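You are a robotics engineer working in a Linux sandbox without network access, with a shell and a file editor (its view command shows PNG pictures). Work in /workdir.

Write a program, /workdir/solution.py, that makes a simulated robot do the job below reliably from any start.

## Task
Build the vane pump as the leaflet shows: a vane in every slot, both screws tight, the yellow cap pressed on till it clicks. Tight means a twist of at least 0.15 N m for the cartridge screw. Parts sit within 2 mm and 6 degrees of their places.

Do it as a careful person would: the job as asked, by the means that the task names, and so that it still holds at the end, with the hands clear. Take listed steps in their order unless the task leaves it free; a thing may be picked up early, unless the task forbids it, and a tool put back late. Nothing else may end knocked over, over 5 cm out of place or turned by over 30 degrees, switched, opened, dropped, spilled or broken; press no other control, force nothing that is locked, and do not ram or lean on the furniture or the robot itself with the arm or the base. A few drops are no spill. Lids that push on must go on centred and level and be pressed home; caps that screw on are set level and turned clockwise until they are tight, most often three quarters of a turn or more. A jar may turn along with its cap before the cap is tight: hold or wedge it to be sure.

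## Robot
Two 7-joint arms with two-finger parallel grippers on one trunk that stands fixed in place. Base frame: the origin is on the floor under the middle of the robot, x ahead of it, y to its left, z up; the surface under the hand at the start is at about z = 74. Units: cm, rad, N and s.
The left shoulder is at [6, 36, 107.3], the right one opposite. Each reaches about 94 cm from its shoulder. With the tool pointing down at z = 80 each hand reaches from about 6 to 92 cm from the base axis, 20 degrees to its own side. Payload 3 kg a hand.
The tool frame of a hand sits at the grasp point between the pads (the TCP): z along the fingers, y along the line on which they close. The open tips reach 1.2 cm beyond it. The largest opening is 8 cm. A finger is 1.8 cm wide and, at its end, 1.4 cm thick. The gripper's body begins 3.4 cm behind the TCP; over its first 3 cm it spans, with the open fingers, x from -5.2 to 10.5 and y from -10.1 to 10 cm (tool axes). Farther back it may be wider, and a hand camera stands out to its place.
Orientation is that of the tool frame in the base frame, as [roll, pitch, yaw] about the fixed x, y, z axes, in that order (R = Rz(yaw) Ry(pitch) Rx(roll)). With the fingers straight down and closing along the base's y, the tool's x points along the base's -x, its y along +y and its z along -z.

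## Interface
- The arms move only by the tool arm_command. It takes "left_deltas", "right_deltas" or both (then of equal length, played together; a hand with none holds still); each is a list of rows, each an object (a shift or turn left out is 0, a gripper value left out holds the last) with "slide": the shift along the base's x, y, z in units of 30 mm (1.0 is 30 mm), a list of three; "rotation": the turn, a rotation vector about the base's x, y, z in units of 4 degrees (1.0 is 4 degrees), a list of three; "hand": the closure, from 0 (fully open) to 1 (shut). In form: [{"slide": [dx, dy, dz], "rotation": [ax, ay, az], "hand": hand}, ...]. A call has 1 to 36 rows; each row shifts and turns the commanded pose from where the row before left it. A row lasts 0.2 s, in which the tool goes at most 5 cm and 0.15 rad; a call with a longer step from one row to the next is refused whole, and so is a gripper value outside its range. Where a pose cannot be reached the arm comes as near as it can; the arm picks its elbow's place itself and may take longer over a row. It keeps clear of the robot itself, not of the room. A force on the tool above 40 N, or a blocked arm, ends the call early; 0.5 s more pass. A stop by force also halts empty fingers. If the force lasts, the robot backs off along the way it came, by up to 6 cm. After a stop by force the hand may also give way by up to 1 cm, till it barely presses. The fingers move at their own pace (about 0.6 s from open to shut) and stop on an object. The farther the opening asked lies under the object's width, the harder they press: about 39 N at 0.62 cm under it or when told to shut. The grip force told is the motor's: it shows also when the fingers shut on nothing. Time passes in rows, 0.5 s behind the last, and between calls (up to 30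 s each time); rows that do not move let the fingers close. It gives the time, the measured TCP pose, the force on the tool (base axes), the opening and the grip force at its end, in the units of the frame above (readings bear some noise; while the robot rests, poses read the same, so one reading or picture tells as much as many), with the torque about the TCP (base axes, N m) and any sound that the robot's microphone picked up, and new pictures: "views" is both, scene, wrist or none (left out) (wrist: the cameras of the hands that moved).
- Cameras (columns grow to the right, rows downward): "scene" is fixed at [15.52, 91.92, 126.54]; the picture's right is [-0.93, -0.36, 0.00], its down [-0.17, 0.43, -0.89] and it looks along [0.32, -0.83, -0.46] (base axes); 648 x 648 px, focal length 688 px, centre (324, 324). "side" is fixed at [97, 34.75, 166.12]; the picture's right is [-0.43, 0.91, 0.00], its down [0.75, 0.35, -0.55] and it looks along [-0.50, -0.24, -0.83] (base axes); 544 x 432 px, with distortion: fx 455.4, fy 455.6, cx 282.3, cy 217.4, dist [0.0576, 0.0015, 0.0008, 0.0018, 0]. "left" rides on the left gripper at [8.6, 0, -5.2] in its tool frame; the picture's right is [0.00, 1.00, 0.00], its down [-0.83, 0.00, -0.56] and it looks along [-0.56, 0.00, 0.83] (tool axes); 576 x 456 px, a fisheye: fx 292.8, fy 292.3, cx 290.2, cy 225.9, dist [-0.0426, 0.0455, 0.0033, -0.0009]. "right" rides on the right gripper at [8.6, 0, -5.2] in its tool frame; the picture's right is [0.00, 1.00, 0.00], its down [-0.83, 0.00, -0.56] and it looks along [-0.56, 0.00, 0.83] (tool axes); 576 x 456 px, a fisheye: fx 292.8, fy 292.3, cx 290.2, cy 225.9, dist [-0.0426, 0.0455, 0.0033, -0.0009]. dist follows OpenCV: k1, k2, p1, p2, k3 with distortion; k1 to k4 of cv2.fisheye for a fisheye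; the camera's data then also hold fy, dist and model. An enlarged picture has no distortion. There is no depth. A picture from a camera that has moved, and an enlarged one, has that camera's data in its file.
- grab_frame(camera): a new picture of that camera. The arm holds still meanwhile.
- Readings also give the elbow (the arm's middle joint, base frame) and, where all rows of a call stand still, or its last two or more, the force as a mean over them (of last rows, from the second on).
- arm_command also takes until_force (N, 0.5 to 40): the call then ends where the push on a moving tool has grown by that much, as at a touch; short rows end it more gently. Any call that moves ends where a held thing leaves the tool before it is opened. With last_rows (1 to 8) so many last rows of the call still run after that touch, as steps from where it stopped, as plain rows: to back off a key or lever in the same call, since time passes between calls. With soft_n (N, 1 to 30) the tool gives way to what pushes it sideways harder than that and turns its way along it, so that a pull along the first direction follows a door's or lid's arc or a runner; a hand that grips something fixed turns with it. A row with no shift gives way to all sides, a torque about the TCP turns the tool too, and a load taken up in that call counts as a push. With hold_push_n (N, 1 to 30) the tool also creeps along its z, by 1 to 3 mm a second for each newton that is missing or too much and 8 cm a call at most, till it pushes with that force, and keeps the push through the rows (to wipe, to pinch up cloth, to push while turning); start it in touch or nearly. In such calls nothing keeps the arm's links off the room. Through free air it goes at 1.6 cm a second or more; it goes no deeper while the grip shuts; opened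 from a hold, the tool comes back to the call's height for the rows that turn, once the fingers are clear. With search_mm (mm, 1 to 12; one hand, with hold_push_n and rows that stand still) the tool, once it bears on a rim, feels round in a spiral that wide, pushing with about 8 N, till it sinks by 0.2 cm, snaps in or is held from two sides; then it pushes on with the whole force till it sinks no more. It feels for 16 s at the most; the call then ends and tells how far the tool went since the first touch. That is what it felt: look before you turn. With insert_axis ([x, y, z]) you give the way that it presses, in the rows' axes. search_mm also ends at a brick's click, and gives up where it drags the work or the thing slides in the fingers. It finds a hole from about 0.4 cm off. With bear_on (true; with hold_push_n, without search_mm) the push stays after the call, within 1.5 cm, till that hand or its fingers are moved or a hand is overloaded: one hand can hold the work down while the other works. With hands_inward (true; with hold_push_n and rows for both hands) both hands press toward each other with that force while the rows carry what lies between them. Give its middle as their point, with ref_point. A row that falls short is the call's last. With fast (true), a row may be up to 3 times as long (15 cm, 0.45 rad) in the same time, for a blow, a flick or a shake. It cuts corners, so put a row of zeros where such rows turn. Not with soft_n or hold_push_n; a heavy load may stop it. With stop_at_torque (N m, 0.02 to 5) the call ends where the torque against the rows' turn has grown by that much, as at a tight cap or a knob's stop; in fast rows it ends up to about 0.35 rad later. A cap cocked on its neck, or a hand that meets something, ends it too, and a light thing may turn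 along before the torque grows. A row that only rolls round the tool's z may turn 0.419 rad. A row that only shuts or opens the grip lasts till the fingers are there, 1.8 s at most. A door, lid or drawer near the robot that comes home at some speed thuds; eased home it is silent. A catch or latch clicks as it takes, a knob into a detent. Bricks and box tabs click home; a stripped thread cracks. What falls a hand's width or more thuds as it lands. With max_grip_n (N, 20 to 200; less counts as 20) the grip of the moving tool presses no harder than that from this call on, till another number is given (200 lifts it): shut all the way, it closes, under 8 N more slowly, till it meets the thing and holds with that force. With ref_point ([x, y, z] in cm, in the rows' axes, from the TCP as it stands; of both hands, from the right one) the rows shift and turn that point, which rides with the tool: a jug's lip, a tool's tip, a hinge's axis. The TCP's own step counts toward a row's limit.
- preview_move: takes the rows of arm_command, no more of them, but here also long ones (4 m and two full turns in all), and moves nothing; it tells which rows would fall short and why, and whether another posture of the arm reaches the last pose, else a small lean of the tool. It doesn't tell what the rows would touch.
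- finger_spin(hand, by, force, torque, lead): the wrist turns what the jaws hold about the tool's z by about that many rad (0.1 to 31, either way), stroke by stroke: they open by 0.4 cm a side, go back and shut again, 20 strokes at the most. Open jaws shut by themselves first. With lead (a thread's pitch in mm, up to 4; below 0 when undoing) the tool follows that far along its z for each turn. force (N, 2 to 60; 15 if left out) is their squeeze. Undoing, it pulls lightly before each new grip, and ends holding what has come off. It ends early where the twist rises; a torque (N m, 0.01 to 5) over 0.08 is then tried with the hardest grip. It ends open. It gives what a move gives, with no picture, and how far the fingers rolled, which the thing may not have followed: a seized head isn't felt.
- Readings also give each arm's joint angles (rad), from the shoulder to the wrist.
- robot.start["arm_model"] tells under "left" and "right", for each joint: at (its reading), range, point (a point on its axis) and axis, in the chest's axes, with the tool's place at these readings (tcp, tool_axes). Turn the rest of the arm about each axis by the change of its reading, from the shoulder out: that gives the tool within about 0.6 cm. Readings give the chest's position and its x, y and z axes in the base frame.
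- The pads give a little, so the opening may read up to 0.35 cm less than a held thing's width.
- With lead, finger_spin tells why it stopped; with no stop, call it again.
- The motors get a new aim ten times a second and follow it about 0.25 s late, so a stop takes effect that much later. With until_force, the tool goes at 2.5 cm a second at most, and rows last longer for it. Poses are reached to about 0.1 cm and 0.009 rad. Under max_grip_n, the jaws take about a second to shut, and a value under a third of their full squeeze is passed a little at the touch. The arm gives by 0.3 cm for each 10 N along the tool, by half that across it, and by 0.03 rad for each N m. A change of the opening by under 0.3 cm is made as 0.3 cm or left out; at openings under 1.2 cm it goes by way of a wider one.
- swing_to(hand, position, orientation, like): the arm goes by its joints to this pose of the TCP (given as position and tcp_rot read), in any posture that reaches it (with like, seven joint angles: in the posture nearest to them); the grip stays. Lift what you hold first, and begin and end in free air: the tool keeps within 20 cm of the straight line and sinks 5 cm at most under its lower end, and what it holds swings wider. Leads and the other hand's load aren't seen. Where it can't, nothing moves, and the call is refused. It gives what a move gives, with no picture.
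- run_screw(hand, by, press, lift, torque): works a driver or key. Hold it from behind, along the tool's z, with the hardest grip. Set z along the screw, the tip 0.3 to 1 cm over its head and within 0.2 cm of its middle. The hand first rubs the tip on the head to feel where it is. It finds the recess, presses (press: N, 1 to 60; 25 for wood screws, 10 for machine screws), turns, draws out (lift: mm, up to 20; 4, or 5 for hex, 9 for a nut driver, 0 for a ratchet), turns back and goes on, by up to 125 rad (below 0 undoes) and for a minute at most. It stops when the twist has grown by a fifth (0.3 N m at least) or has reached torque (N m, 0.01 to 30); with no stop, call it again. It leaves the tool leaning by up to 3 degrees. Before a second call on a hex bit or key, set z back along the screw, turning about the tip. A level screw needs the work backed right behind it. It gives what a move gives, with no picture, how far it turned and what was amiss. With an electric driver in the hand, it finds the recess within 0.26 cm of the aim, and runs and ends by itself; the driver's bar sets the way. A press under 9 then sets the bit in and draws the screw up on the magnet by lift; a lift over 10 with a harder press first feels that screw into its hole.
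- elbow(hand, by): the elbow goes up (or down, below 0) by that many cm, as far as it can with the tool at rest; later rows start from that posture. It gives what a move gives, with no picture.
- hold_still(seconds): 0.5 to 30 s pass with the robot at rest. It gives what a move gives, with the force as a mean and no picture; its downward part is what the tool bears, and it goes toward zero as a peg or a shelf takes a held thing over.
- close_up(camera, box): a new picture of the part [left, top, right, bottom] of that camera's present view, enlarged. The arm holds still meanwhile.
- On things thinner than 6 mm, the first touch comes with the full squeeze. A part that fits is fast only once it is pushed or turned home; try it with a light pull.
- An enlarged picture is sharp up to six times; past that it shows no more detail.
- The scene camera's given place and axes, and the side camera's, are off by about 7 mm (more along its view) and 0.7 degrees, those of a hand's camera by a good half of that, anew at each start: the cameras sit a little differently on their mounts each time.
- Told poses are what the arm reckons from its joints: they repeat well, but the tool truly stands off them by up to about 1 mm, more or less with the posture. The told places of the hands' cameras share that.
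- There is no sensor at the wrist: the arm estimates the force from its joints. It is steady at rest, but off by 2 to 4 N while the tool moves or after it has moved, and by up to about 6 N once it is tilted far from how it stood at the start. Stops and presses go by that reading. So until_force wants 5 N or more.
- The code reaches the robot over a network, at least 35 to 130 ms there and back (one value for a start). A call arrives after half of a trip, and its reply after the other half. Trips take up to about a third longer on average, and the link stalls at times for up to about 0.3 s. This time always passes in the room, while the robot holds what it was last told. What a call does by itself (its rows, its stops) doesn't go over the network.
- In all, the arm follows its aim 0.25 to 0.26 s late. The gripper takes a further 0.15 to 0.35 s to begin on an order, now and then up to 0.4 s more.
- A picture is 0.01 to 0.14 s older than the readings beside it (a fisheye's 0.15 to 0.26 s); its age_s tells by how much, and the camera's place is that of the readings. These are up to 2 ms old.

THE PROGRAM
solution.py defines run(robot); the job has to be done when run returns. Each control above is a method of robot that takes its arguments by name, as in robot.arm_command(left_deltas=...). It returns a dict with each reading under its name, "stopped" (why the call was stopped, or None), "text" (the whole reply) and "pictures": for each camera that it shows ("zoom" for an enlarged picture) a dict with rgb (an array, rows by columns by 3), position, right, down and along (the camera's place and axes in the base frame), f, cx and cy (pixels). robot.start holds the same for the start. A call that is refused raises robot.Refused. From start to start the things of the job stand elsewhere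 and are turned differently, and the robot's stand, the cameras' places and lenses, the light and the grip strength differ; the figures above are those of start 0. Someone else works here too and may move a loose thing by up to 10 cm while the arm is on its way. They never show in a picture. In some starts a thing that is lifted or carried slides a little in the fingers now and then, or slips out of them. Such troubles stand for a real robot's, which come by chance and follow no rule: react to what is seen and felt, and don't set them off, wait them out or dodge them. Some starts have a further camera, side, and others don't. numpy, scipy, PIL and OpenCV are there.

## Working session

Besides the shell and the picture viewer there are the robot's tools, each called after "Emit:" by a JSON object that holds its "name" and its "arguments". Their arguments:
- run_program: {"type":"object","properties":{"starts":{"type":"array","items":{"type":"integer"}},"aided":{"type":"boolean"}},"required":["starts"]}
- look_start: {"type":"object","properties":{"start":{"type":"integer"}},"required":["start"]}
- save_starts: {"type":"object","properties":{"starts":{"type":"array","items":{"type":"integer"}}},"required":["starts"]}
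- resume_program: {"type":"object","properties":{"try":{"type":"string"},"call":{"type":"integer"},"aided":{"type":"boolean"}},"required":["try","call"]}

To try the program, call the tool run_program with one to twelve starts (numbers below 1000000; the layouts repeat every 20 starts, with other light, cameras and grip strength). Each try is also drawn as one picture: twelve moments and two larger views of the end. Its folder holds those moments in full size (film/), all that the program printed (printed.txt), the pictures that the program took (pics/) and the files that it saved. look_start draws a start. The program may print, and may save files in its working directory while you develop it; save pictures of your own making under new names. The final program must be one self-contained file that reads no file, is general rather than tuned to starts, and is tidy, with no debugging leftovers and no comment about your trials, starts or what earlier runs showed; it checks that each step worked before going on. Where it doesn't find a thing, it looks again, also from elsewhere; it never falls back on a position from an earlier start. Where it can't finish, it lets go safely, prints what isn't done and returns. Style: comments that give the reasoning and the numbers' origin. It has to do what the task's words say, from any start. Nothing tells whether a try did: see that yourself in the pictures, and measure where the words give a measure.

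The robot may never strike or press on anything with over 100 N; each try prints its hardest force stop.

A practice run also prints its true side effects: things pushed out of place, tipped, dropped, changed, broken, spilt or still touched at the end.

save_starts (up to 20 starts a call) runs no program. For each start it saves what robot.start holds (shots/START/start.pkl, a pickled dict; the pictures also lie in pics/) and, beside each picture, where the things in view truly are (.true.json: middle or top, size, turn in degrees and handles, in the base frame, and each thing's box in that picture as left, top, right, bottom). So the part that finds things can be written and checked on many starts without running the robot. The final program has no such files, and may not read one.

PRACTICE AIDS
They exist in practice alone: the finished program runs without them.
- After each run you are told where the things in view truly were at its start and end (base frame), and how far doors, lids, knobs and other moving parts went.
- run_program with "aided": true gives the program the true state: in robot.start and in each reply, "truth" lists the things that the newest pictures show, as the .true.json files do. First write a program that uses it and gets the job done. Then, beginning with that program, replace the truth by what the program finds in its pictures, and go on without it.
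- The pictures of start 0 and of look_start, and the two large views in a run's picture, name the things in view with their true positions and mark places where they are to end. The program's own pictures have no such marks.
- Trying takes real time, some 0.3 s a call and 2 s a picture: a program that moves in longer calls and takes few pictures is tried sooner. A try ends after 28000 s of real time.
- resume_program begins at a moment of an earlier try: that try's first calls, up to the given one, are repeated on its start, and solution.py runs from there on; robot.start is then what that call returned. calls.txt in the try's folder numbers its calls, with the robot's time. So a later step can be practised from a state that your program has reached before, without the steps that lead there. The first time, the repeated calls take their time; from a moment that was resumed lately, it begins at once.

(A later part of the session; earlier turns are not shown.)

```bash
cd /workdir; R=$(ls -d runs/* | tail -1); grep -v '^\[[0-9]*\]    ' $R/out.txt | cut -c1-250; tail -3 $R/calls.txt
```

```text
[0] === step 0 prepare  sim 0.0 real 0
[20]  stock body(38.1,3.0)0.95 rack(41.7,25.6)0.98 rack(32.9,25.6)0.97 rack(31.8,-25.8)0.97 key(42.8,-34.8)0.92 plate(55.9,-16.3)1.00 ring(58.8,-34.3)0.98 rotor(54.0,15.2)1.00 cap(58.8,6.3)0.99 bush(52.9,-6.2)0.99 screw(39.7,-25.1)0.94 screw(45.4,-12
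[20]  leaflet [69.   7.5 74. ] y-4.0 l0.0
[22]  locate#22 BODY [38.3   1.12 74.  ] y160.2 l0.0 d=[ 0.15 -1.89  0.  ] q=0.26
[22] TROUBLE the part to measure the camera on wasn't seen
[22] CRASH Traceback (most recent call last):
  File "solution.py", line 1270, in run
    job.persist(*st) if hasattr(job,'persist') else st[0](*st[1:])
                                                    ~~~~~^^^^^^^^^
  File "solution.py", line 1175, in prepare
    self.calibrate(arm)
    ~~~~~~~~~~~~~~^^^^^
  File "solution.py", line 1000, in calibrate
    raise Trouble("the part to measure the camera on wasn't seen")
<run_path>.Trouble: the part to measure the camera on wasn't seen

20 22.3 s grab_frame
21 32.9 s arm_command
22 33.0 s close_up
```

```bash
cd /workdir && ls && wc -l src/*.py && cat mk.py && cat exp/dev.py && cat src/00_head.py src/10_geom.py src/20_shapes.py
```

```text
dev
exp
last.sh
m1.png
m2.png
m3.png
mk.py
mk.sh
mont.py
pics
runs
see.py
shots
solution.py
src
start0
summ.py
   10 src/00_head.py
   79 src/10_geom.py
  136 src/20_shapes.py
  230 src/30_view.py
  168 src/40_survey.py
  130 src/50_arm.py
  101 src/60_parts.py
  152 src/70_bench.py
  190 src/80_job.py
 1196 total
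#!/usr/bin/env python3
"mk.py [-r RUN STEP] [-e exp/file.py] [-l LAST] | --final : builds solution.py"
import sys,glob,pickle,base64,zlib
a=sys.argv[1:]; s=''.join(open(f).read() for f in sorted(glob.glob('/workdir/src/[0-9]*.py')))
if '--final' not in a:
    s+=open('/workdir/exp/dev.py').read()
    if '-r' in a:
        i=a.index('-r'); b=pickle.load(open(f'/workdir/runs/{a[i+1]}/states.pkl','rb'))[int(a[i+2])]
        s+=f'RESUME={base64.b64encode(b)!r}\n'; print('resume try',a[i+1],'call',pickle.loads(zlib.decompress(b))['call'])
    if '-l' in a: s+=f"LAST={a[a.index('-l')+1]}\n"
    if '-e' in a: s+=open(a[a.index('-e')+1]).read()
compile(s,'solution.py','exec'); open('/workdir/solution.py','w').write(s)


# ======== development hooks
import pickle, time, base64, traceback, zlib
np.set_printoptions(precision=2,suppress=True,linewidth=200)
LOG=[]; NC=[0]; T0=time.time()
def out(*a): print(f'[{NC[0]}]',*a,file=open('out.txt','a'))
class Spy:
    def __init__(s,r): s._r=r; s.start=r.start; s.Refused=r.Refused
    def __getattr__(s,n):
        f=getattr(s._r,n)
        def g(**k):
            NC[0]+=1; r=f(**k)
            if 'truth' in r: TRUTH[:]=r['truth']['things'] if isinstance(r['truth'],dict) else r['truth']
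            return r
        return g
TRUTH=[]
def fp(p): return f"{p.p} y{np.degrees(p.yaw):.1f} l{np.degrees(p.lean):.1f}"
def hook(owner,name,after):
    f=owner[name] if isinstance(owner,dict) else getattr(owner,name)
    def g(*a,**k):
        r=f(*a,**k); after(r,*a,**k); return r
    owner.__setitem__(name,g) if isinstance(owner,dict) else setattr(owner,name,g)
def _call(r,a,control,**k):
    p=a.pose(); rows=k.get(a.side+'_deltas',[])
    opt={x:y for x,y in k.items() if not x.endswith('_deltas')}
    ex=[x for x in r['text'].split('\n') if not x.startswith(('left','right','chest','time_s','stopped in'))]
    out(f"   {a.side[0]} {control[:4]} n{len(rows)} {opt or ''} t={r['time_s']} p={p.p} e={p.p-a.aim.p} r={np.round(1000*turn_between(a.aim.R,p.R)).astype(int)} F={a.read('ft_force')} Tz={a.read('ft_torque')[2]} o={a.read('opening')} g={a.read('gripper_force')}"+(f" STOP {r['stopped'][:150]}" if r['stopped'] else '')+(f" >>{ex}" if ex else ''))
def _view(v,a,pic):
    v.n=NC[0]; LOG.append(dict(n=NC[0],tag='',h=a.side,pose=(v.tool.p,v.tool.R),pic={k:x for k,x in pic.items() if k!='rgb'},open=v.opening,mount=a.mount.copy(),fits=[]))
    v.log=LOG[-1]
def sname(sh): return next((k for k,x in globals().items() if x is sh),'?')
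def _loc(r,v,sh,g,*a,**k):
    v.log['fits'].append((sname(sh),(g.p,g.R),(r[0].p,r[0].R),r[1])); out(f" locate#{v.n} {sname(sh)} {fp(r[0])} d={r[0].p-g.p} q={r[1]:.2f}")
def _held(r,v,sh,g):
    v.log['fits'].append((sname(sh),(g.p,g.R),(r[0].p,r[0].R),r[1])); out(f" held#{v.n} {sname(sh)} d={(r[0].p-g.p)@v.tool.R} r={np.degrees(turn_between(g.R,r[0].R)@v.tool.R)} q={r[1]:.2f}")
hook(Arm,'call',_call); hook(Arm,'view',_view); hook(globals(),'locate',_loc); hook(globals(),'locate_held',_held)
hook(globals(),'fit_mount',lambda r,vs,*a: out(' mount',np.round(vs[0].mount[:3],2),np.round(1000*vs[0].mount[3:]),fp(r[0]),round(r[1],3)))
hook(globals(),'sort_out',lambda r,*a: out(' stock',' '.join(f"{s.kind}({s.pose.p[0]:.1f},{s.pose.p[1]:.1f}){s.score:.2f}" for s in r)))
hook(globals(),'find_leaflet',lambda r,*a: out(' leaflet',r and fp(r)))
hook(Job,'plan',lambda r,j,part,*a,**k: out(' plan',part.name,r and f"{r.arm.side} pick yaw {r.arm.yaw(r.grip.tool):.2f} tilt {PI-r.grip.tool.lean:.2f} put yaw {r.arm.yaw(r.goal*r.held.inverse()):.2f} tilt {PI-(r.goal*r.held.inverse()).lean:.2f}"))
_ti=Trouble.__init__
def _t(s,*a): _ti(s,*a); out('TROUBLE',*a)
Trouble.__init__=_t
def pk(x):
    if isinstance(x,Pose): return ('Pose',x.p,x.R)
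    if isinstance(x,Part): return ('Part',{k:pk(v) for k,v in x.__dict__.items() if k!='kind'})
    if isinstance(x,Spot): return ('Spot',[pk(v) for v in x])
    if isinstance(x,(list,tuple)): return ('L' if isinstance(x,list) else 'T',[pk(v) for v in x])
    return ('V',x)
def up(x):
    if x[0]=='Pose': return Pose(x[1],x[2])
    if x[0]=='Part':
        p=Part.__new__(Part); p.__dict__.update({k:up(v) for k,v in x[1].items()}); p.kind=KINDS[p.name]; return p
    if x[0]=='Spot': return Spot(*[up(v) for v in x[1]])
    if x[0] in'LT': return (list if x[0]=='L' else tuple)(up(v) for v in x[1])
    return x[1]
STATES={}
def snap(job,i):
    d={k:pk(v) for k,v in job.__dict__.items() if k not in('readings','arms','views')}
    STATES[i]=pickle.dumps(dict(call=NC[0],i=i,job=d,readings={k:v for k,v in job.readings.items() if k not in('pictures','truth')},arms=[(a.mount.copy(),a.aim.p,a.aim.R,a.lens and {**a.lens,'rgb':a.lens['rgb'].shape}) for a in job.arms]))
def restore(robot,blob):
    S=pickle.loads(zlib.decompress(base64.b64decode(blob))); robot.start={**S['readings'],**{k:v for k,v in robot.start.items() if k.startswith(('left_','right_'))}}
    job=Job(robot); job.__dict__.update({k:up(v) for k,v in S['job'].items()}); NC[0]=S['call']
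    for a,(m,p,R,l) in zip(job.arms,S['arms']): a.mount[:]=m; a.aim=Pose(p,R); a.lens=l and {**l,'rgb':np.zeros(l['rgb'],np.uint8)}
    return job,S['i']
def run(robot):
    robot=Spy(robot)
    job,first=restore(robot,RESUME) if RESUME else (Job(robot),0)
    try:
        if EXPERIMENT: return EXPERIMENT(job)
        for i,st in list(enumerate(job.steps()))[first:LAST]:
            snap(job,i); out(f'=== step {i}',st[0].__name__,st[1] if len(st)>1 else '',f"sim {job.readings['time_s']} real {time.time()-T0:.0f}")
            job.persist(*st) if hasattr(job,'persist') else st[0](*st[1:])
        snap(job,i+1)
        out('=== END',f"sim {job.readings['time_s']} real {time.time()-T0:.0f}")
        if LAST is None and hasattr(job,'finish'): job.finish()
    except Exception:
        out('CRASH',traceback.format_exc()[-900:]); print('FAILED',traceback.format_exc()[-200:])
    finally:
        pickle.dump(LOG,open('log.pkl','wb')); pickle.dump({k:zlib.compress(v) for k,v in STATES.items()},open('states.pkl','wb'))
RESUME=None; EXPERIMENT=None; LAST=None
from collections import namedtuple

import cv2
import numpy as np
from scipy.optimize import least_squares
from scipy.spatial.transform import Rotation

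PI = np.pi
TABLE = 74.0                      # height of the bench top, from the task
UP = np.array([0.0, 0.0, 1.0])


# ---------------------------------------------------------------- geometry

def turn(vector):
    return Rotation.from_rotvec(vector).as_matrix()


def turn_between(a, b):
    """The rotation vector (base axes) that takes orientation a to b."""
    return Rotation.from_matrix(b @ a.T).as_rotvec()


def about_z(angle):
    return turn([0, 0, angle])


def tool_axes(yaw, tilt=0.0):
    """Fingers down, the camera on the side opposite to `yaw`; tilt > 0 lifts the camera."""
    return about_z(yaw) @ turn([0, tilt, 0]) @ np.diag([-1.0, 1.0, -1.0])


def wrap(angle, period=2 * PI):
    return (angle + period / 2) % period - period / 2


def heading(angle):
    return np.array([np.cos(angle), np.sin(angle), 0.0])


def at_height(point, z):
    return np.array([point[0], point[1], z], float)


def apart(a, b):
    """Distance as seen from above."""
    return float(np.hypot(a[0] - b[0], a[1] - b[1]))


def polar(radius, degrees, z=0.0):
    return radius * heading(np.radians(degrees)) + z * UP


class Pose:
    """A place `p` and axes `R`; `a * b` is b given in a's frame."""

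    def __init__(self, p=(0, 0, 0), R=np.eye(3)):
        self.p, self.R = np.array(p, float), R

    def __mul__(self, other):
        return Pose(self.out(other.p), self.R @ other.R)

    def inverse(self):
        return Pose(-self.p @ self.R, self.R.T)

    def out(self, points):
        return np.asarray(points) @ self.R.T + self.p

    def into(self, points):
        return (np.asarray(points) - self.p) @ self.R

    def raised(self, height):
        return Pose(self.p + height * UP, self.R)

    @property
    def yaw(self):
        return float(np.arctan2(self.R[1, 0], self.R[0, 0]))

    @property
    def lean(self):
        return float(np.arccos(np.clip(self.R[2, 2], -1, 1)))


def standing(point, yaw=0.0):
    return Pose(point, about_z(yaw))


def block(x, y, z, counts):
    return np.stack(np.meshgrid(*(np.linspace(*ends, n) for ends, n in zip((x, y, z), counts))), -1).reshape(-1, 3)


# ---------------------------------------------------------------- the parts' shapes
# Sizes are in cm, measured on enlarged pictures of the parts. A part's frame has its origin in
# the middle of its foot, z up and x along the long axis of the pump's flange. An edge is a row
# of points, each with its direction. Rims are given where the top face meets the chamfer.

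def arc(radius, z, count, centre=(0, 0), start=0.0, end=2 * PI):
    a = start + (np.arange(count) + 0.5) / count * (end - start)
    return np.stack([centre[0] + radius * np.cos(a), centre[1] + radius * np.sin(a), z + 0 * a,
                     -np.sin(a), np.cos(a), 0 * a], axis=1)


def line(a, b, count):
    a, b = np.array(a, float), np.array(b, float)
    t = (np.arange(count)[:, None] + 0.8) / (count + 0.6)
    return np.hstack([a + t * (b - a), np.tile((b - a) / np.linalg.norm(b - a), (count, 1))])


def placed(edges, pose):
    return np.hstack([pose.out(edges[:, :3]), edges[:, 3:] @ pose.R.T])


class Shape:
    """What a camera sees of a part: fixed edges, and the outlines of its round pieces.

    rounds are cylinders (radius, z0, z1) about z; block is a box (hx, hy, z0, z1). Both hide
    what lies behind them. period is the turn about z after which the part looks the same.
    """

    def __init__(self, edges=(), rounds=(), block=None, outlined=False, period=0.0):
        self.edges, self.rounds, self.block = list(edges), rounds, block
        self.outlined, self.period = outlined, period

    def contains(self, points):
        r, z = np.hypot(points[..., 0], points[..., 1]), points[..., 2]
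        inside = np.zeros(z.shape, bool)
        for radius, z0, z1 in self.rounds:
            inside |= (r < radius - 0.02) & (z > z0 + 0.02) & (z < z1 - 0.02)
        if self.block:
            hx, hy, z0, z1 = self.block
            inside |= ((abs(points[..., 0]) < hx - 0.01) & (abs(points[..., 1]) < hy - 0.01)
                       & (z > z0) & (z < z1 - 0.01))
        return inside

    def seen(self, view, pose):
        """The edges that this view shows of the part at `pose`, in the part's frame."""
        eye = pose.into(view.camera().p)
        edges = list(self.edges)
        for radius, z0, z1 in self.rounds if self.outlined else ():
            side, away = np.arctan2(eye[1], eye[0]), np.hypot(eye[0], eye[1])
            if away > 1.5 * radius:
                for a in side + np.arccos(radius / away) * np.array([-1, 1]):
                    foot = radius * heading(a)
                    edges.append(line(foot + z0 * UP, foot + z1 * UP, int(2 + 5 * (z1 - z0))))
        edges = np.vstack(edges)
        rays = eye - edges[:, :3]
        rays /= np.linalg.norm(rays, axis=1, keepdims=True)
        track = edges[:, None, :3] + rays[:, None] * np.geomspace(0.1, 9, 40)[:, None]
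        hidden = self.contains(track) | view.in_fingers(pose.out(track))
        return edges[~hidden.any(axis=1) & view.shows(pose.out(edges[:, :3]))]


BOLT_CIRCLE = 3.6
PIN_ANGLES, SCREW_ANGLES = (66, 246), (114, 294)      # the leaflet's pins go in the wider holes
FACE = 3.6                                            # the body's top face over its foot
THICK = 2.2                                           # height of ring, rotor, vanes and plate
DISC = 0.78                                           # the plate's disc, round its hub
PIN_LONG, BUSH_TALL, CAP_TALL = 3.8, 2.0, 1.2
SHANK, HEAD = 4.0, 0.8                                # M8 x 40 socket screws


def bolt_holes(z, pin_radius, screw_radius):
    return [arc(radius, z, 12, polar(BOLT_CIRCLE, a))
            for radius, angles in ((pin_radius, PIN_ANGLES), (screw_radius, SCREW_ANGLES))
            for a in angles]


def ports(z, inner, outer, half, angles):
    edges = []
    for a in angles:
        edges += [arc(r, z, 5, (0, 0), *np.radians([a - half, a + half])) for r in (inner, outer)]
        edges += [line(polar(inner, b, z), polar(outer, b, z), 2) for b in (a - half, a + half)]
    return edges


def rotor_slots(z):
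    one = np.vstack([line((1.345, y, z), (2.6, y, z), 4) for y in (-0.304, 0.304)]
                    + [line((1.345, -0.3, z), (1.345, 0.3, z), 2), arc(2.625, z, 4, (0, 0), 0.15, 0.48)])
    return [placed(one, standing((0, 0, 0), k * PI / 5)) for k in range(10)]


def rotor_bore(z):
    return ([arc(0.92, z, 10, (0, 0), a - 0.8, a + 0.8) for a in (0, PI)]
            + [line((-0.55, y, z), (0.55, y, z), 10) for y in (-0.72, 0.72)])


def ring_top(z):
    oval = arc(1, z, 48) * [3.245, 2.868, 1, 3.245, 2.868, 1]
    return [arc(4.355, z, 48), oval] + bolt_holes(z, 0.503, 0.503)


def rectangle(hx, hy, z, counts):
    return ([line((-hx, y, z), (hx, y, z), counts[0]) for y in (-hy, hy)]
            + [line((x, -hy, z), (x, hy, z), counts[1]) for x in (-hx, hx)])


SHAFT = [(0.87, FACE, 5.7), (0.5, 5.7, 7.8)]          # with two flats up to 5.7, then round
SHAFT_TOP = arc(0.444, 7.8, 12)
BODY = Shape([arc(4.45, FACE, 48), SHAFT_TOP] + bolt_holes(FACE, 0.48, 0.42)
             + ports(FACE, 2.115, 2.6, 16.8, (45, 135, 225, 315)), SHAFT, period=PI)
RING = Shape(ring_top(THICK), period=PI)
ROTOR = Shape(rotor_slots(THICK) + rotor_bore(THICK), period=PI)
PLATE = Shape([arc(4.39, DISC, 48), arc(1.72, THICK, 24), arc(1.013, THICK, 20)]
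              + bolt_holes(DISC, 0.479, 0.479), [(1.75, DISC, THICK)], period=PI)
BUSH = Shape([arc(1.27, BUSH_TALL, 32), arc(0.635, BUSH_TALL, 20), arc(0.87, 0, 24)],
             [(0.88, 0, BUSH_TALL - 0.25), (1.3, BUSH_TALL - 0.25, BUSH_TALL)], outlined=True)
CAP = Shape([arc(2.13, CAP_TALL, 40), arc(2.2, 0, 40)], [(2.2, 0, CAP_TALL - 0.07)], outlined=True)
PIN = Shape([arc(0.28, PIN_LONG, 12), arc(0.4, PIN_LONG - 0.12, 12), arc(0.4, 0.12, 12), arc(0.28, 0, 12)],
            [(0.4, 0.12, PIN_LONG - 0.12)], outlined=True)
PIN_IN_HOLE = Shape([arc(0.28, PIN_LONG, 16), arc(0.4, PIN_LONG - 0.12, 16)],
                    [(0.4, 1.9, PIN_LONG - 0.12)], outlined=True)
VANE_TOP = rectangle(0.56, 0.15, THICK, (8, 6)) + rectangle(0.6, 0.2, THICK - 0.05, (8, 6))
VANE_IN_RACK = Shape(VANE_TOP, block=(0.6, 0.2, 0, THICK - 0.05), period=PI)
VANE = Shape(VANE_TOP + rectangle(0.6, 0.2, 0.05, (8, 8))
             + [line((x, y, 0), (x, y, THICK), 8) for x in (-0.57, 0.57) for y in (-0.2, 0.2)],
             block=(0.56, 0.2, 0.05, THICK - 0.05), period=PI)
SCREW = Shape([arc(0.62, SHANK + HEAD, 20), arc(0.65, SHANK, 20), arc(0.25, 0, 10)],
              [(0.38, 0.3, SHANK), (0.65, SHANK, SHANK + HEAD)], outlined=True, period=2 * PI)

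# The pump as it looks from above at its stages, in the body's frame.
PUMP_WITH_RING = Shape(ring_top(FACE + THICK) + [SHAFT_TOP], SHAFT, period=PI)
PUMP_WITH_ROTOR = Shape(rotor_slots(FACE + THICK) + [SHAFT_TOP], SHAFT, period=PI)
PUMP_WITH_PLATE = Shape([arc(4.39, FACE + THICK + DISC, 48), arc(1.72, FACE + 2 * THICK, 24)]
                        + bolt_holes(FACE + THICK + DISC, 0.479, 0.479),
                        [(1.75, FACE + THICK + DISC, FACE + 2 * THICK)], period=PI)
```

```bash
cd /workdir && cat src/30_view.py src/40_survey.py
```

```text
# ---------------------------------------------------------------- seeing

# Where a hand's camera nominally sits, in tool axes (from the task). Its true mount is off by a
# few mm and is measured at each start: six numbers, a shift and a turn.
CAMERA = Pose([8.6, 0, -5.2], turn([0, -np.arcsin(0.5624), 0]) @ about_z(PI / 2))
TIP = 1.2                         # the fingers reach this far beyond the TCP


def pixels(lens, rays):
    """Where rays (camera axes) fall in a picture, be it a fisheye's or an enlarged one."""
    if lens.get("model") == "fisheye":
        r = np.hypot(rays[..., 0], rays[..., 1]) + 1e-9
        t = np.minimum(np.arctan2(r, rays[..., 2]), 1.3)
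        scale = t * np.polyval([*lens["dist"][::-1], 1], t * t) / r
    else:
        scale = 1 / np.maximum(rays[..., 2], 1e-3)
    focal = [lens["f"], lens.get("fy", lens["f"])]
    return rays[..., :2] * scale[..., None] * focal + [lens["cx"] - 0.5, lens["cy"] - 0.5]


class View:
    """A picture of a hand's camera, with the tool's pose at that moment."""

    def __init__(self, picture, tool, mount, opening):
        self.lens, self.tool, self.mount, self.opening = picture, tool, mount, opening
        self.rgb = picture["rgb"]
        # The square root evens out the grain between dark and bright parts.
        self.tone = cv2.GaussianBlur(np.sqrt(self.rgb.astype(np.float32) + 4), (0, 0), 1.0)

    def camera(self):
        return self.tool * Pose(CAMERA.p + self.mount[:3], turn(self.mount[3:]) @ CAMERA.R)

    def project(self, points):
        return pixels(self.lens, self.camera().into(points))

    def shows(self, points):
        uv = self.project(points)
        return ((uv > 4) & (uv < np.array(self.rgb.shape[1::-1]) - 5)).all(axis=-1)

    def sample(self, image, points):
        uv = self.project(points).astype(np.float32)
        return cv2.remap(image, uv[..., 0], uv[..., 1], cv2.INTER_LINEAR, borderMode=cv2.BORDER_REPLICATE)

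    def in_fingers(self, points):
        x, y, z = np.moveaxis(self.tool.into(points), -1, 0)
        out = abs(y) - self.opening / 2
        flare = np.maximum(-z - 0.5, 0)
        return (abs(x) < 1.05) & (z < TIP + 0.1) & (out > 0.02) & (out < 1.5 + flare)

    def pixels_per_cm(self, point):
        return self.lens["f"] / np.linalg.norm(point - self.camera().p)


def flat_grid(centre, half, step):
    """Points of a level square; the first index runs along x, the second along y."""
    a = np.arange(-round(half / step), round(half / step) + 1) * step
    x, y = np.meshgrid(a, a, indexing="ij")
    return np.asarray(centre) + np.stack([x, y, 0 * x], axis=-1)


def edge_field(view, grid):
    """Edges on a level plane as (cos, sin) of their doubled direction: bright on dark counts as
    dark on bright, since the metal's shade changes with the view. Strong edges saturate at 1."""
    image = view.sample(view.tone, grid)
    gx, gy = cv2.Scharr(image, -1, 0, 1) / 32, cv2.Scharr(image, -1, 1, 0) / 32
    field = np.dstack([(gy * gy - gx * gx).sum(axis=2), (-2 * gx * gy).sum(axis=2)])
    field *= (view.shows(grid) / ((gx * gx + gy * gy).sum(axis=2) + 0.04))[..., None]
    return cv2.GaussianBlur(field.astype(np.float32), (0, 0), 1.0)


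def search(view, shape, guess, span, turns=(0.0,), count=3):
    """The best few poses within `span` cm of the guess, over the given turns about the vertical."""
    eye = view.camera().p
    edges = shape.seen(view, guess)
    if len(edges) < 8:
        return []
    plane = np.median(guess.out(edges[:, :3])[:, 2])
    centre = eye + (guess.p - eye) * (plane - eye[2]) / (guess.p[2] - eye[2])

    def flatten(points):
        return (eye + (points - eye) * ((plane - eye[2]) / (points[:, 2:] - eye[2])) - centre)[:, :2]

    reach = 1.15 * np.linalg.norm(flatten(guess.out(edges[:, :3])), axis=1).max() + 0.3
    step = np.clip(reach / 70, 0.035, 0.08)
    half = int(reach / step)
    grid = flat_grid(centre, (half + int(span / step)) * step, step)
    field, found = edge_field(view, grid), []
    for angle in turns:
        pose = Pose(guess.p, about_z(angle) @ guess.R)
        world = placed(shape.seen(view, pose) if angle else edges, pose)
        at = flatten(world[:, :3])
        along = flatten(world[:, :3] + 0.01 * world[:, 3:]) - at
        doubled = 2 * np.arctan2(along[:, 1], along[:, 0])
        template = np.zeros((2 * half + 1, 2 * half + 1, 2), np.float32)
        cell = np.clip(np.rint(at / step).astype(int) + half, 0, 2 * half)
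        np.add.at(template, tuple(cell.T), np.stack([np.cos(doubled), np.sin(doubled)], axis=1))
        score = cv2.matchTemplate(field, template, cv2.TM_CCORR) / max(len(world), len(edges))
        best = np.unravel_index(score.argmax(), score.shape)
        shift = (np.array(best) - len(score) // 2) * step
        found.append((score.max(), angle, Pose(pose.p + [*shift, 0], pose.R)))
    kept = []
    for score, angle, pose in sorted(found, key=lambda item: -item[0]):
        if len(kept) < count and all(abs(angle - other) > 0.2 for other, _ in kept):
            kept.append((angle, pose))
    return [pose for _, pose in kept]


def nearest_edges(view, edges, window):
    """For each model point, the picture's edge across it within `window` pixels:
    its pixel, the direction across, and a weight that is 0 where there is none."""
    uv = view.project(edges[:, :3])
    along = view.project(edges[:, :3] + 0.01 * edges[:, 3:]) - uv
    along /= np.linalg.norm(along, axis=1, keepdims=True) + 1e-12
    across = along[:, ::-1] * [1, -1]
    steps = np.arange(-window - 1, window + 1.1, 0.5)
    profile = 0
    for aside in (-2, 0, 2):
        at = (uv[:, None] + steps[:, None] * across[:, None] + aside * along[:, None]).astype(np.float32)
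        profile += cv2.remap(view.tone, at[..., 0], at[..., 1], cv2.INTER_LINEAR,
                             borderMode=cv2.BORDER_REPLICATE) / 3
    slope, steps = np.linalg.norm(profile[:, 2:] - profile[:, :-2], axis=2), steps[1:-1]
    peak = (slope[:, 1:-1] >= slope[:, :-2]) & (slope[:, 1:-1] > slope[:, 2:])
    merit = peak * np.minimum(slope[:, 1:-1], 0.6) * np.exp(-0.5 * (steps[1:-1] / (0.6 * window)) ** 2)
    rows, best = np.arange(len(uv)), merit.argmax(axis=1) + 1
    before, top, after = (slope[rows, best + k] for k in (-1, 0, 1))
    offset = steps[best] + 0.25 * (before - after) / np.minimum(before - 2 * top + after, -1e-9)
    weight = (merit.max(axis=1) > 0) * (top > 0.15) * np.minimum(top / 0.6, 1)
    return uv + np.where(weight > 0, offset, 0)[:, None] * across, across, weight


def agreement(view, shape, pose):
    """The share of the shape's edges that the picture shows within 0.35 mm of their places."""
    edges = shape.seen(view, pose)
    if len(edges) < 8:
        return 0.0
    edges, scale = placed(edges, pose), view.pixels_per_cm(pose.p)
    at, across, weight = nearest_edges(view, edges, max(3, 0.1 * scale))
    miss = abs(((view.project(edges[:, :3]) - at) * across).sum(axis=1))
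    return float(np.mean(np.minimum(2 * weight, 1) * (miss < max(1.0, 0.035 * scale))))


def refine(view, shape, pose, spread, axes=np.eye(3), windows=(0.14, 0.08, 0.04)):
    """Pull the shape onto the picture's edges. `spread` is how far it may be off: three shifts
    and three turns along `axes`, 0 for what is known."""
    spread, scale = np.array(spread, float), view.pixels_per_cm(pose.p)
    free, x = spread > 0, np.zeros(np.count_nonzero(spread))

    def moved(x):
        change = np.zeros(6)
        change[free] = x * spread[free]
        return Pose(pose.p + axes @ change[:3], turn(axes @ change[3:]) @ pose.R)

    for window in windows:
        edges = shape.seen(view, moved(x))
        if len(edges) < 8:
            break
        window = max(2.0, window * scale)
        at, across, weight = nearest_edges(view, placed(edges, moved(x)), window)

        def misses(x):
            miss = ((view.project(moved(x).out(edges[:, :3])) - at) * across).sum(axis=1)
            return np.concatenate([miss * weight, x])

        x = least_squares(misses, x, loss="cauchy", f_scale=max(window / 4, 0.6), max_nfev=6).x
    return moved(x)


def locate(view, shape, guess, span, swing=None):
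    """The pose and agreement of a part that stands at a known height within `span` of the guess,
    turned by up to `swing` from it (any way if left out)."""
    swing = shape.period / 2 if swing is None else swing
    turns = np.arange(-int(swing / 0.05), int(swing / 0.05) + 1) * 0.05
    spread = [0.5, 0.5, 0, 0, 0, 0.2 if shape.period else 0]
    poses = [refine(view, shape, pose, spread) for pose in search(view, shape, guess, span, turns)]
    return max([(pose, agreement(view, shape, pose)) for pose in poses] + [(guess, 0.0)], key=lambda item: item[1])


def locate_held(view, shape, guess):
    """The pose and agreement of a part between the fingers. It can only have slid along the pads
    and swung about the line on which they close; of equal fits the nearer to the guess wins."""
    edges = view.tool.into(guess.out(shape.seen(view, guess)[:, :3]))
    along = shape.seen(view, guess)[:, 3:] @ guess.R.T @ view.tool.R
    step = 0.06 * view.pixels_per_cm(guess.p)
    gx, gy = cv2.Scharr(view.tone, -1, 1, 0) / 32, cv2.Scharr(view.tone, -1, 0, 1) / 32
    field = np.dstack([(gy * gy - gx * gx).sum(axis=2), (-2 * gx * gy).sum(axis=2)])
    field = cv2.GaussianBlur(field / ((gx * gx + gy * gy).sum(axis=2) + 0.03)[..., None], (0, 0), step / 2)
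    shifts = block((-1, 1), (0, 0), (-0.6, 1.2), (26, 1, 24))
    found = []
    for swing in np.arange(-0.3, 0.31, 0.025):
        R = turn([0, swing, 0])
        points = view.tool.out(edges @ R.T + shifts[:, None])
        ahead = view.project(points + 0.01 * along @ R.T @ view.tool.R.T) - view.project(points)
        doubled = 2 * np.arctan2(ahead[..., 1], ahead[..., 0])
        seen = view.sample(field, points)
        score = (seen[..., 0] * np.cos(doubled) + seen[..., 1] * np.sin(doubled)).mean(axis=1)
        found.append((score.max(), view.tool * Pose(shifts[score.argmax()], R) * view.tool.inverse() * guess))
    starts = [guess] + [pose for _, pose in sorted(found, key=lambda item: -item[0])[:3]]
    poses = [refine(view, shape, pose, [0.1, 0.05, 0.1, 0.01, 0.03, 0.01], view.tool.R, (0.1, 0.06, 0.04))
             for pose in starts]
    merits = [agreement(view, shape, pose) for pose in poses]
    best = int(np.argmax(np.array(merits) + [0.06, 0, 0, 0]))
    return poses[best], merits[best]


def fit_mount(views, shape, poses):
    """The camera mount under which all views of one part agree on its pose.
    Sets the mount that the views share; returns the part's pose and the least agreement."""
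    mount = views[0].mount
    middle = np.mean([pose.p for pose in poses], axis=0)
    x = np.concatenate([mount, middle[:2], [poses[0].yaw]])
    spread = np.array([0.4] * 3 + [0.008] * 3 + [9, 9, 9])         # the task's mounting errors
    for window in (3, 4, 3):
        seen = [shape.seen(view, pose) for view, pose in zip(views, poses)]
        found = [nearest_edges(view, placed(edges, pose), window)
                 for view, edges, pose in zip(views, seen, poses)]

        def misses(x):
            mount[:] = x[:6]
            pose = standing([x[6], x[7], middle[2]], x[8])
            rows = [((view.project(pose.out(edges[:, :3])) - at) * across).sum(axis=1) * weight
                    for view, edges, (at, across, weight) in zip(views, seen, found)]
            return np.concatenate(rows + [x[:6] / spread[:6]])

        x = least_squares(misses, x, loss="soft_l1", x_scale=spread, max_nfev=20).x
        mount[:] = x[:6]
        pose = standing([x[6], x[7], middle[2]], x[8])
        poses = [refine(view, shape, pose, [0.5, 0.5, 0, 0, 0, 0.2]) for view in views]
    return pose, max(apart(pose.p, other.p) for other in poses)


# ---------------------------------------------------------------- finding things on the bench

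CELL = 0.25                       # cm per cell of the maps; a screw is three cells wide

# kind: colour, height at which it shows, core (half length, half width), distances from the core
# (where the colour begins, where it ends, where it is surely over) and the share that it fills.
SPOTS = {
    "body": ("red", 1.5, (0, 0), (0, 7.5, 9.0), 0.2),
    "rack": ("blue", 1.5, (9.0, 0), (0, 0.8, 2.2), 0.8),
    "key": ("orange", 10.0, (2.6, 0), (0, 0.6, 1.5), 1),
    "plate": ("warm", 0.8, (0, 0), (1.5, 4.0, 5.0), 0.85),
    "ring": ("grey", 1.7, (0, 0), (3.2, 4.2, 5.3), 0.95),
    "rotor": ("grey", 1.5, (0, 0), (1.0, 2.4, 3.5), 0.95),
    "cap": ("warm", 1.0, (0, 0), (0, 1.9, 2.8), 1),
    "bush": ("warm", 1.7, (0, 0), (0.5, 1.2, 1.9), 0.85),
    "screw": ("dark", 0.5, (1.9, 0), (0, 0.3, 1.0), 1),
}


def ramp(x, low, high):
    return np.clip((x - low) / (high - low), 0, 1)


def disc(radius):
    return cv2.getStructuringElement(cv2.MORPH_ELLIPSE, (2 * int(radius / CELL) + 1,) * 2)


def colours(view):
    """How far each pixel is of each colour, 0 to 1. Log ratios of the channels, less those of the
    green bench in the same picture, don't depend on the light, the shade or the camera's cast."""
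    log = np.log(cv2.GaussianBlur(view.rgb.astype(np.float32), (0, 0), 0.8) + 8)
    green, blue = log[..., 1] - log[..., 0], log[..., 2] - log[..., 1]
    sample = (green > 0.14) & (blue < 0.15) & (view.rgb[..., 1] > 50)
    if sample.any():
        green, blue = green - np.median(green[sample]), blue - np.median(blue[sample])
    around = np.log(cv2.medianBlur(np.ascontiguousarray(view.rgb[..., 1]), 41) + 8.0, dtype=np.float32)
    bluish, reddish = ramp(blue, 0.2, 0.35), ramp(-green, 0.45, 0.6)
    dark = ramp(around - log.max(axis=2), 0.45, 0.85) * (1 - bluish)
    yellowish, fiery = ramp(-blue, 0.1, 0.22), ramp(-green, 0.8, 0.9)
    pale = ramp(-green, 0.08, 0.15)
    return {"bench": (1 - pale) * (1 - yellowish) * (1 - ramp(blue, 0.08, 0.16)) * (1 - dark),
            "grey": np.maximum(pale * (1 - yellowish) * (1 - reddish) * (1 - bluish), dark),
            "warm": yellowish * (1 - fiery), "orange": yellowish * fiery,
            "red": reddish * (1 - yellowish), "blue": bluish, "dark": dark}


def in_sight(view, points):
    """The fingers show beyond 45 degrees from the tool's axis, and the fisheye's corners are black."""
    ray = view.tool.into(points) - CAMERA.p
    ahead = view.camera().into(points)
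    return (view.shows(points) & (ray[..., 0] > -ray[..., 2])
            & (ahead[..., 2] > 0.55 * np.linalg.norm(ahead, axis=-1)))


def core_distance(half, core, angle):
    a = np.arange(-half, half + 1) * CELL
    x, y = np.meshgrid(a, a, indexing="ij")
    u, v = x * np.cos(angle) + y * np.sin(angle), y * np.cos(angle) - x * np.sin(angle)
    return np.hypot(np.maximum(abs(u) - core[0], 0), np.maximum(abs(v) - core[1], 0))


def mean_over(image, mask):
    return cv2.filter2D(image, -1, (mask / mask.sum()).astype(np.float32), borderType=cv2.BORDER_CONSTANT)


Spot = namedtuple("Spot", "kind score length pose")


def spots(view, kinds):
    """Whatever in a wide picture has the colour and the outline of a kind."""
    maps, eye, found = colours(view), view.camera().p, []
    height = eye[2] - TABLE
    ground = flat_grid(at_height(eye, TABLE), min(34, 1.2 * height), CELL)
    # Floor and leaflet (with its drawings of the same parts) are wider than any part: 14 cm tells.
    other = (view.sample(maps["bench"], ground) < 0.5) | ~in_sight(view, ground)
    wide = cv2.morphologyEx(other.astype(np.uint8), cv2.MORPH_OPEN, disc(7))
    for kind in kinds:
        colour, z, core, (start, end, over), fill = SPOTS[kind]
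        grid = ground + z * UP
        below = (ground[..., :2] - eye[:2]) * height / (height - z) / CELL + len(ground) // 2
        clear = 1 - cv2.remap(wide, *below[..., ::-1].astype(np.float32).transpose(2, 0, 1),
                              cv2.INTER_NEAREST, borderValue=1)
        image = (view.sample(maps[colour], grid) * clear).astype(np.float32)
        rival = image
        if colour in ("grey", "warm", "dark"):      # shadows and rims of other things look alike
            rival = np.maximum(image, 1 - view.sample(maps["bench"] + maps["blue"], grid))
        half = int((core[0] + over + 1) / CELL)
        angles = np.arange(0, PI, 0.7 / core[0]) if core[0] else [0.0]
        scores = []
        for angle in angles:
            d = core_distance(half, core, angle)
            beside = mean_over(rival, (d > over) & (d < over + 0.8))
            if start > 2:
                beside += mean_over(image, d < start - 1.5)
            scores.append(mean_over(image, (d >= start) & (d <= end)) / fill - beside)
        score = np.max(scores, axis=0)
        for i, j in np.argwhere((score == cv2.dilate(score, disc(2))) & (score > 0.45)):
            if min(i, j) < half or max(i, j) >= len(score) - half:
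                continue
            # The colour's middle and long axis are finer than the steps of the search.
            d = core_distance(half, core, angles[int(np.argmax([s[i, j] for s in scores]))])
            window = (slice(i - half, i + half + 1), slice(j - half, j + half + 1))
            if not in_sight(view, grid[window][d < over]).all():
                continue
            points, weights = grid[window][d < over][:, :2], image[window][d < over]
            middle = np.average(points, axis=0, weights=weights)
            sizes, axes = np.linalg.eigh(np.cov(points.T, aweights=weights))
            slant = apart(middle, eye) / height
            found.append(Spot(kind, min(score[i, j], 1) - 0.3 * slant ** 2, np.sqrt(12 * sizes[1]),
                              standing(at_height(middle, TABLE), np.arctan2(axes[1, 1], axes[0, 1]))))
    return found


MAP = flat_grid((60, 0, TABLE), 70, CELL)[100:-100]            # x from 15 to 105, y to 70 each way


def bench_map(views):
    """Where any view shows the bare bench, and where the views show something else."""
    bench, seen = np.zeros((2, *MAP.shape[:2]), bool)
    for view in views:
        sight = in_sight(view, MAP)
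        bench |= sight & (view.sample(colours(view)["bench"], MAP) > 0.5)
        seen |= sight
    return bench, seen & ~bench


LEAFLET_WIDE, LEAFLET_DEEP, LEAFLET_TALL = 42.6, 14.6, 26.7


def find_leaflet(bench, other):
    """The middle of the leaflet's lower edge, x pointing away from the robot; None if none stands near."""
    wide = cv2.morphologyEx((~bench).astype(np.uint8), cv2.MORPH_OPEN, disc(7))
    image = (other * cv2.dilate(wide, disc(3)) - 1.0 * bench)[::2, ::2].astype(np.float32)
    a = np.arange(-54, 55) * 2 * CELL
    x, y = np.meshgrid(a, a, indexing="ij")
    best = (1.2, None)
    for angle in np.radians(np.arange(-44, 45, 2)):
        u, v = x * np.cos(angle) + y * np.sin(angle), abs(y * np.cos(angle) - x * np.sin(angle))
        board = (u > 0) & (u < 2) & (v < LEAFLET_WIDE / 2)
        before = (abs(u) < 2) & (v < LEAFLET_WIDE / 2 + 3) & ~board
        score = mean_over(image, board) - mean_over(image, before)
        if score.max() > best[0]:
            i, j = np.unravel_index(score.argmax(), score.shape)
            best = (score.max(), standing(MAP[2 * i, 2 * j], angle))
    return best[1]


def footprint(spot):
    """Points along a spot's core, and how far from them no other thing can have its middle."""
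    _, _, core, (_, end, _), _ = SPOTS[spot.kind]
    return spot.pose.out(np.linspace(-core[0], core[0], 9)[:, None] * [1, 0, 0]), end + 0.6


def sort_out(found, wanted, taken=()):
    """The best spots of each kind, as many as wanted. Large kinds choose first, for their rims
    and shadows look like small ones. `taken` holds footprints that are accounted for."""
    chosen, taken = [], list(taken)
    for kind in SPOTS:
        mine = []
        for spot in sorted((s for s in found if s.kind == kind), key=lambda s: -s.score):
            free = all(min(apart(spot.pose.p, p) for p in points) > reach for points, reach in taken)
            if len(mine) < wanted.get(kind, 0) and (free or kind == "key"):
                mine.append(spot)
                taken += [footprint(spot)] if kind != "key" else []
        chosen += mine
    return chosen
```

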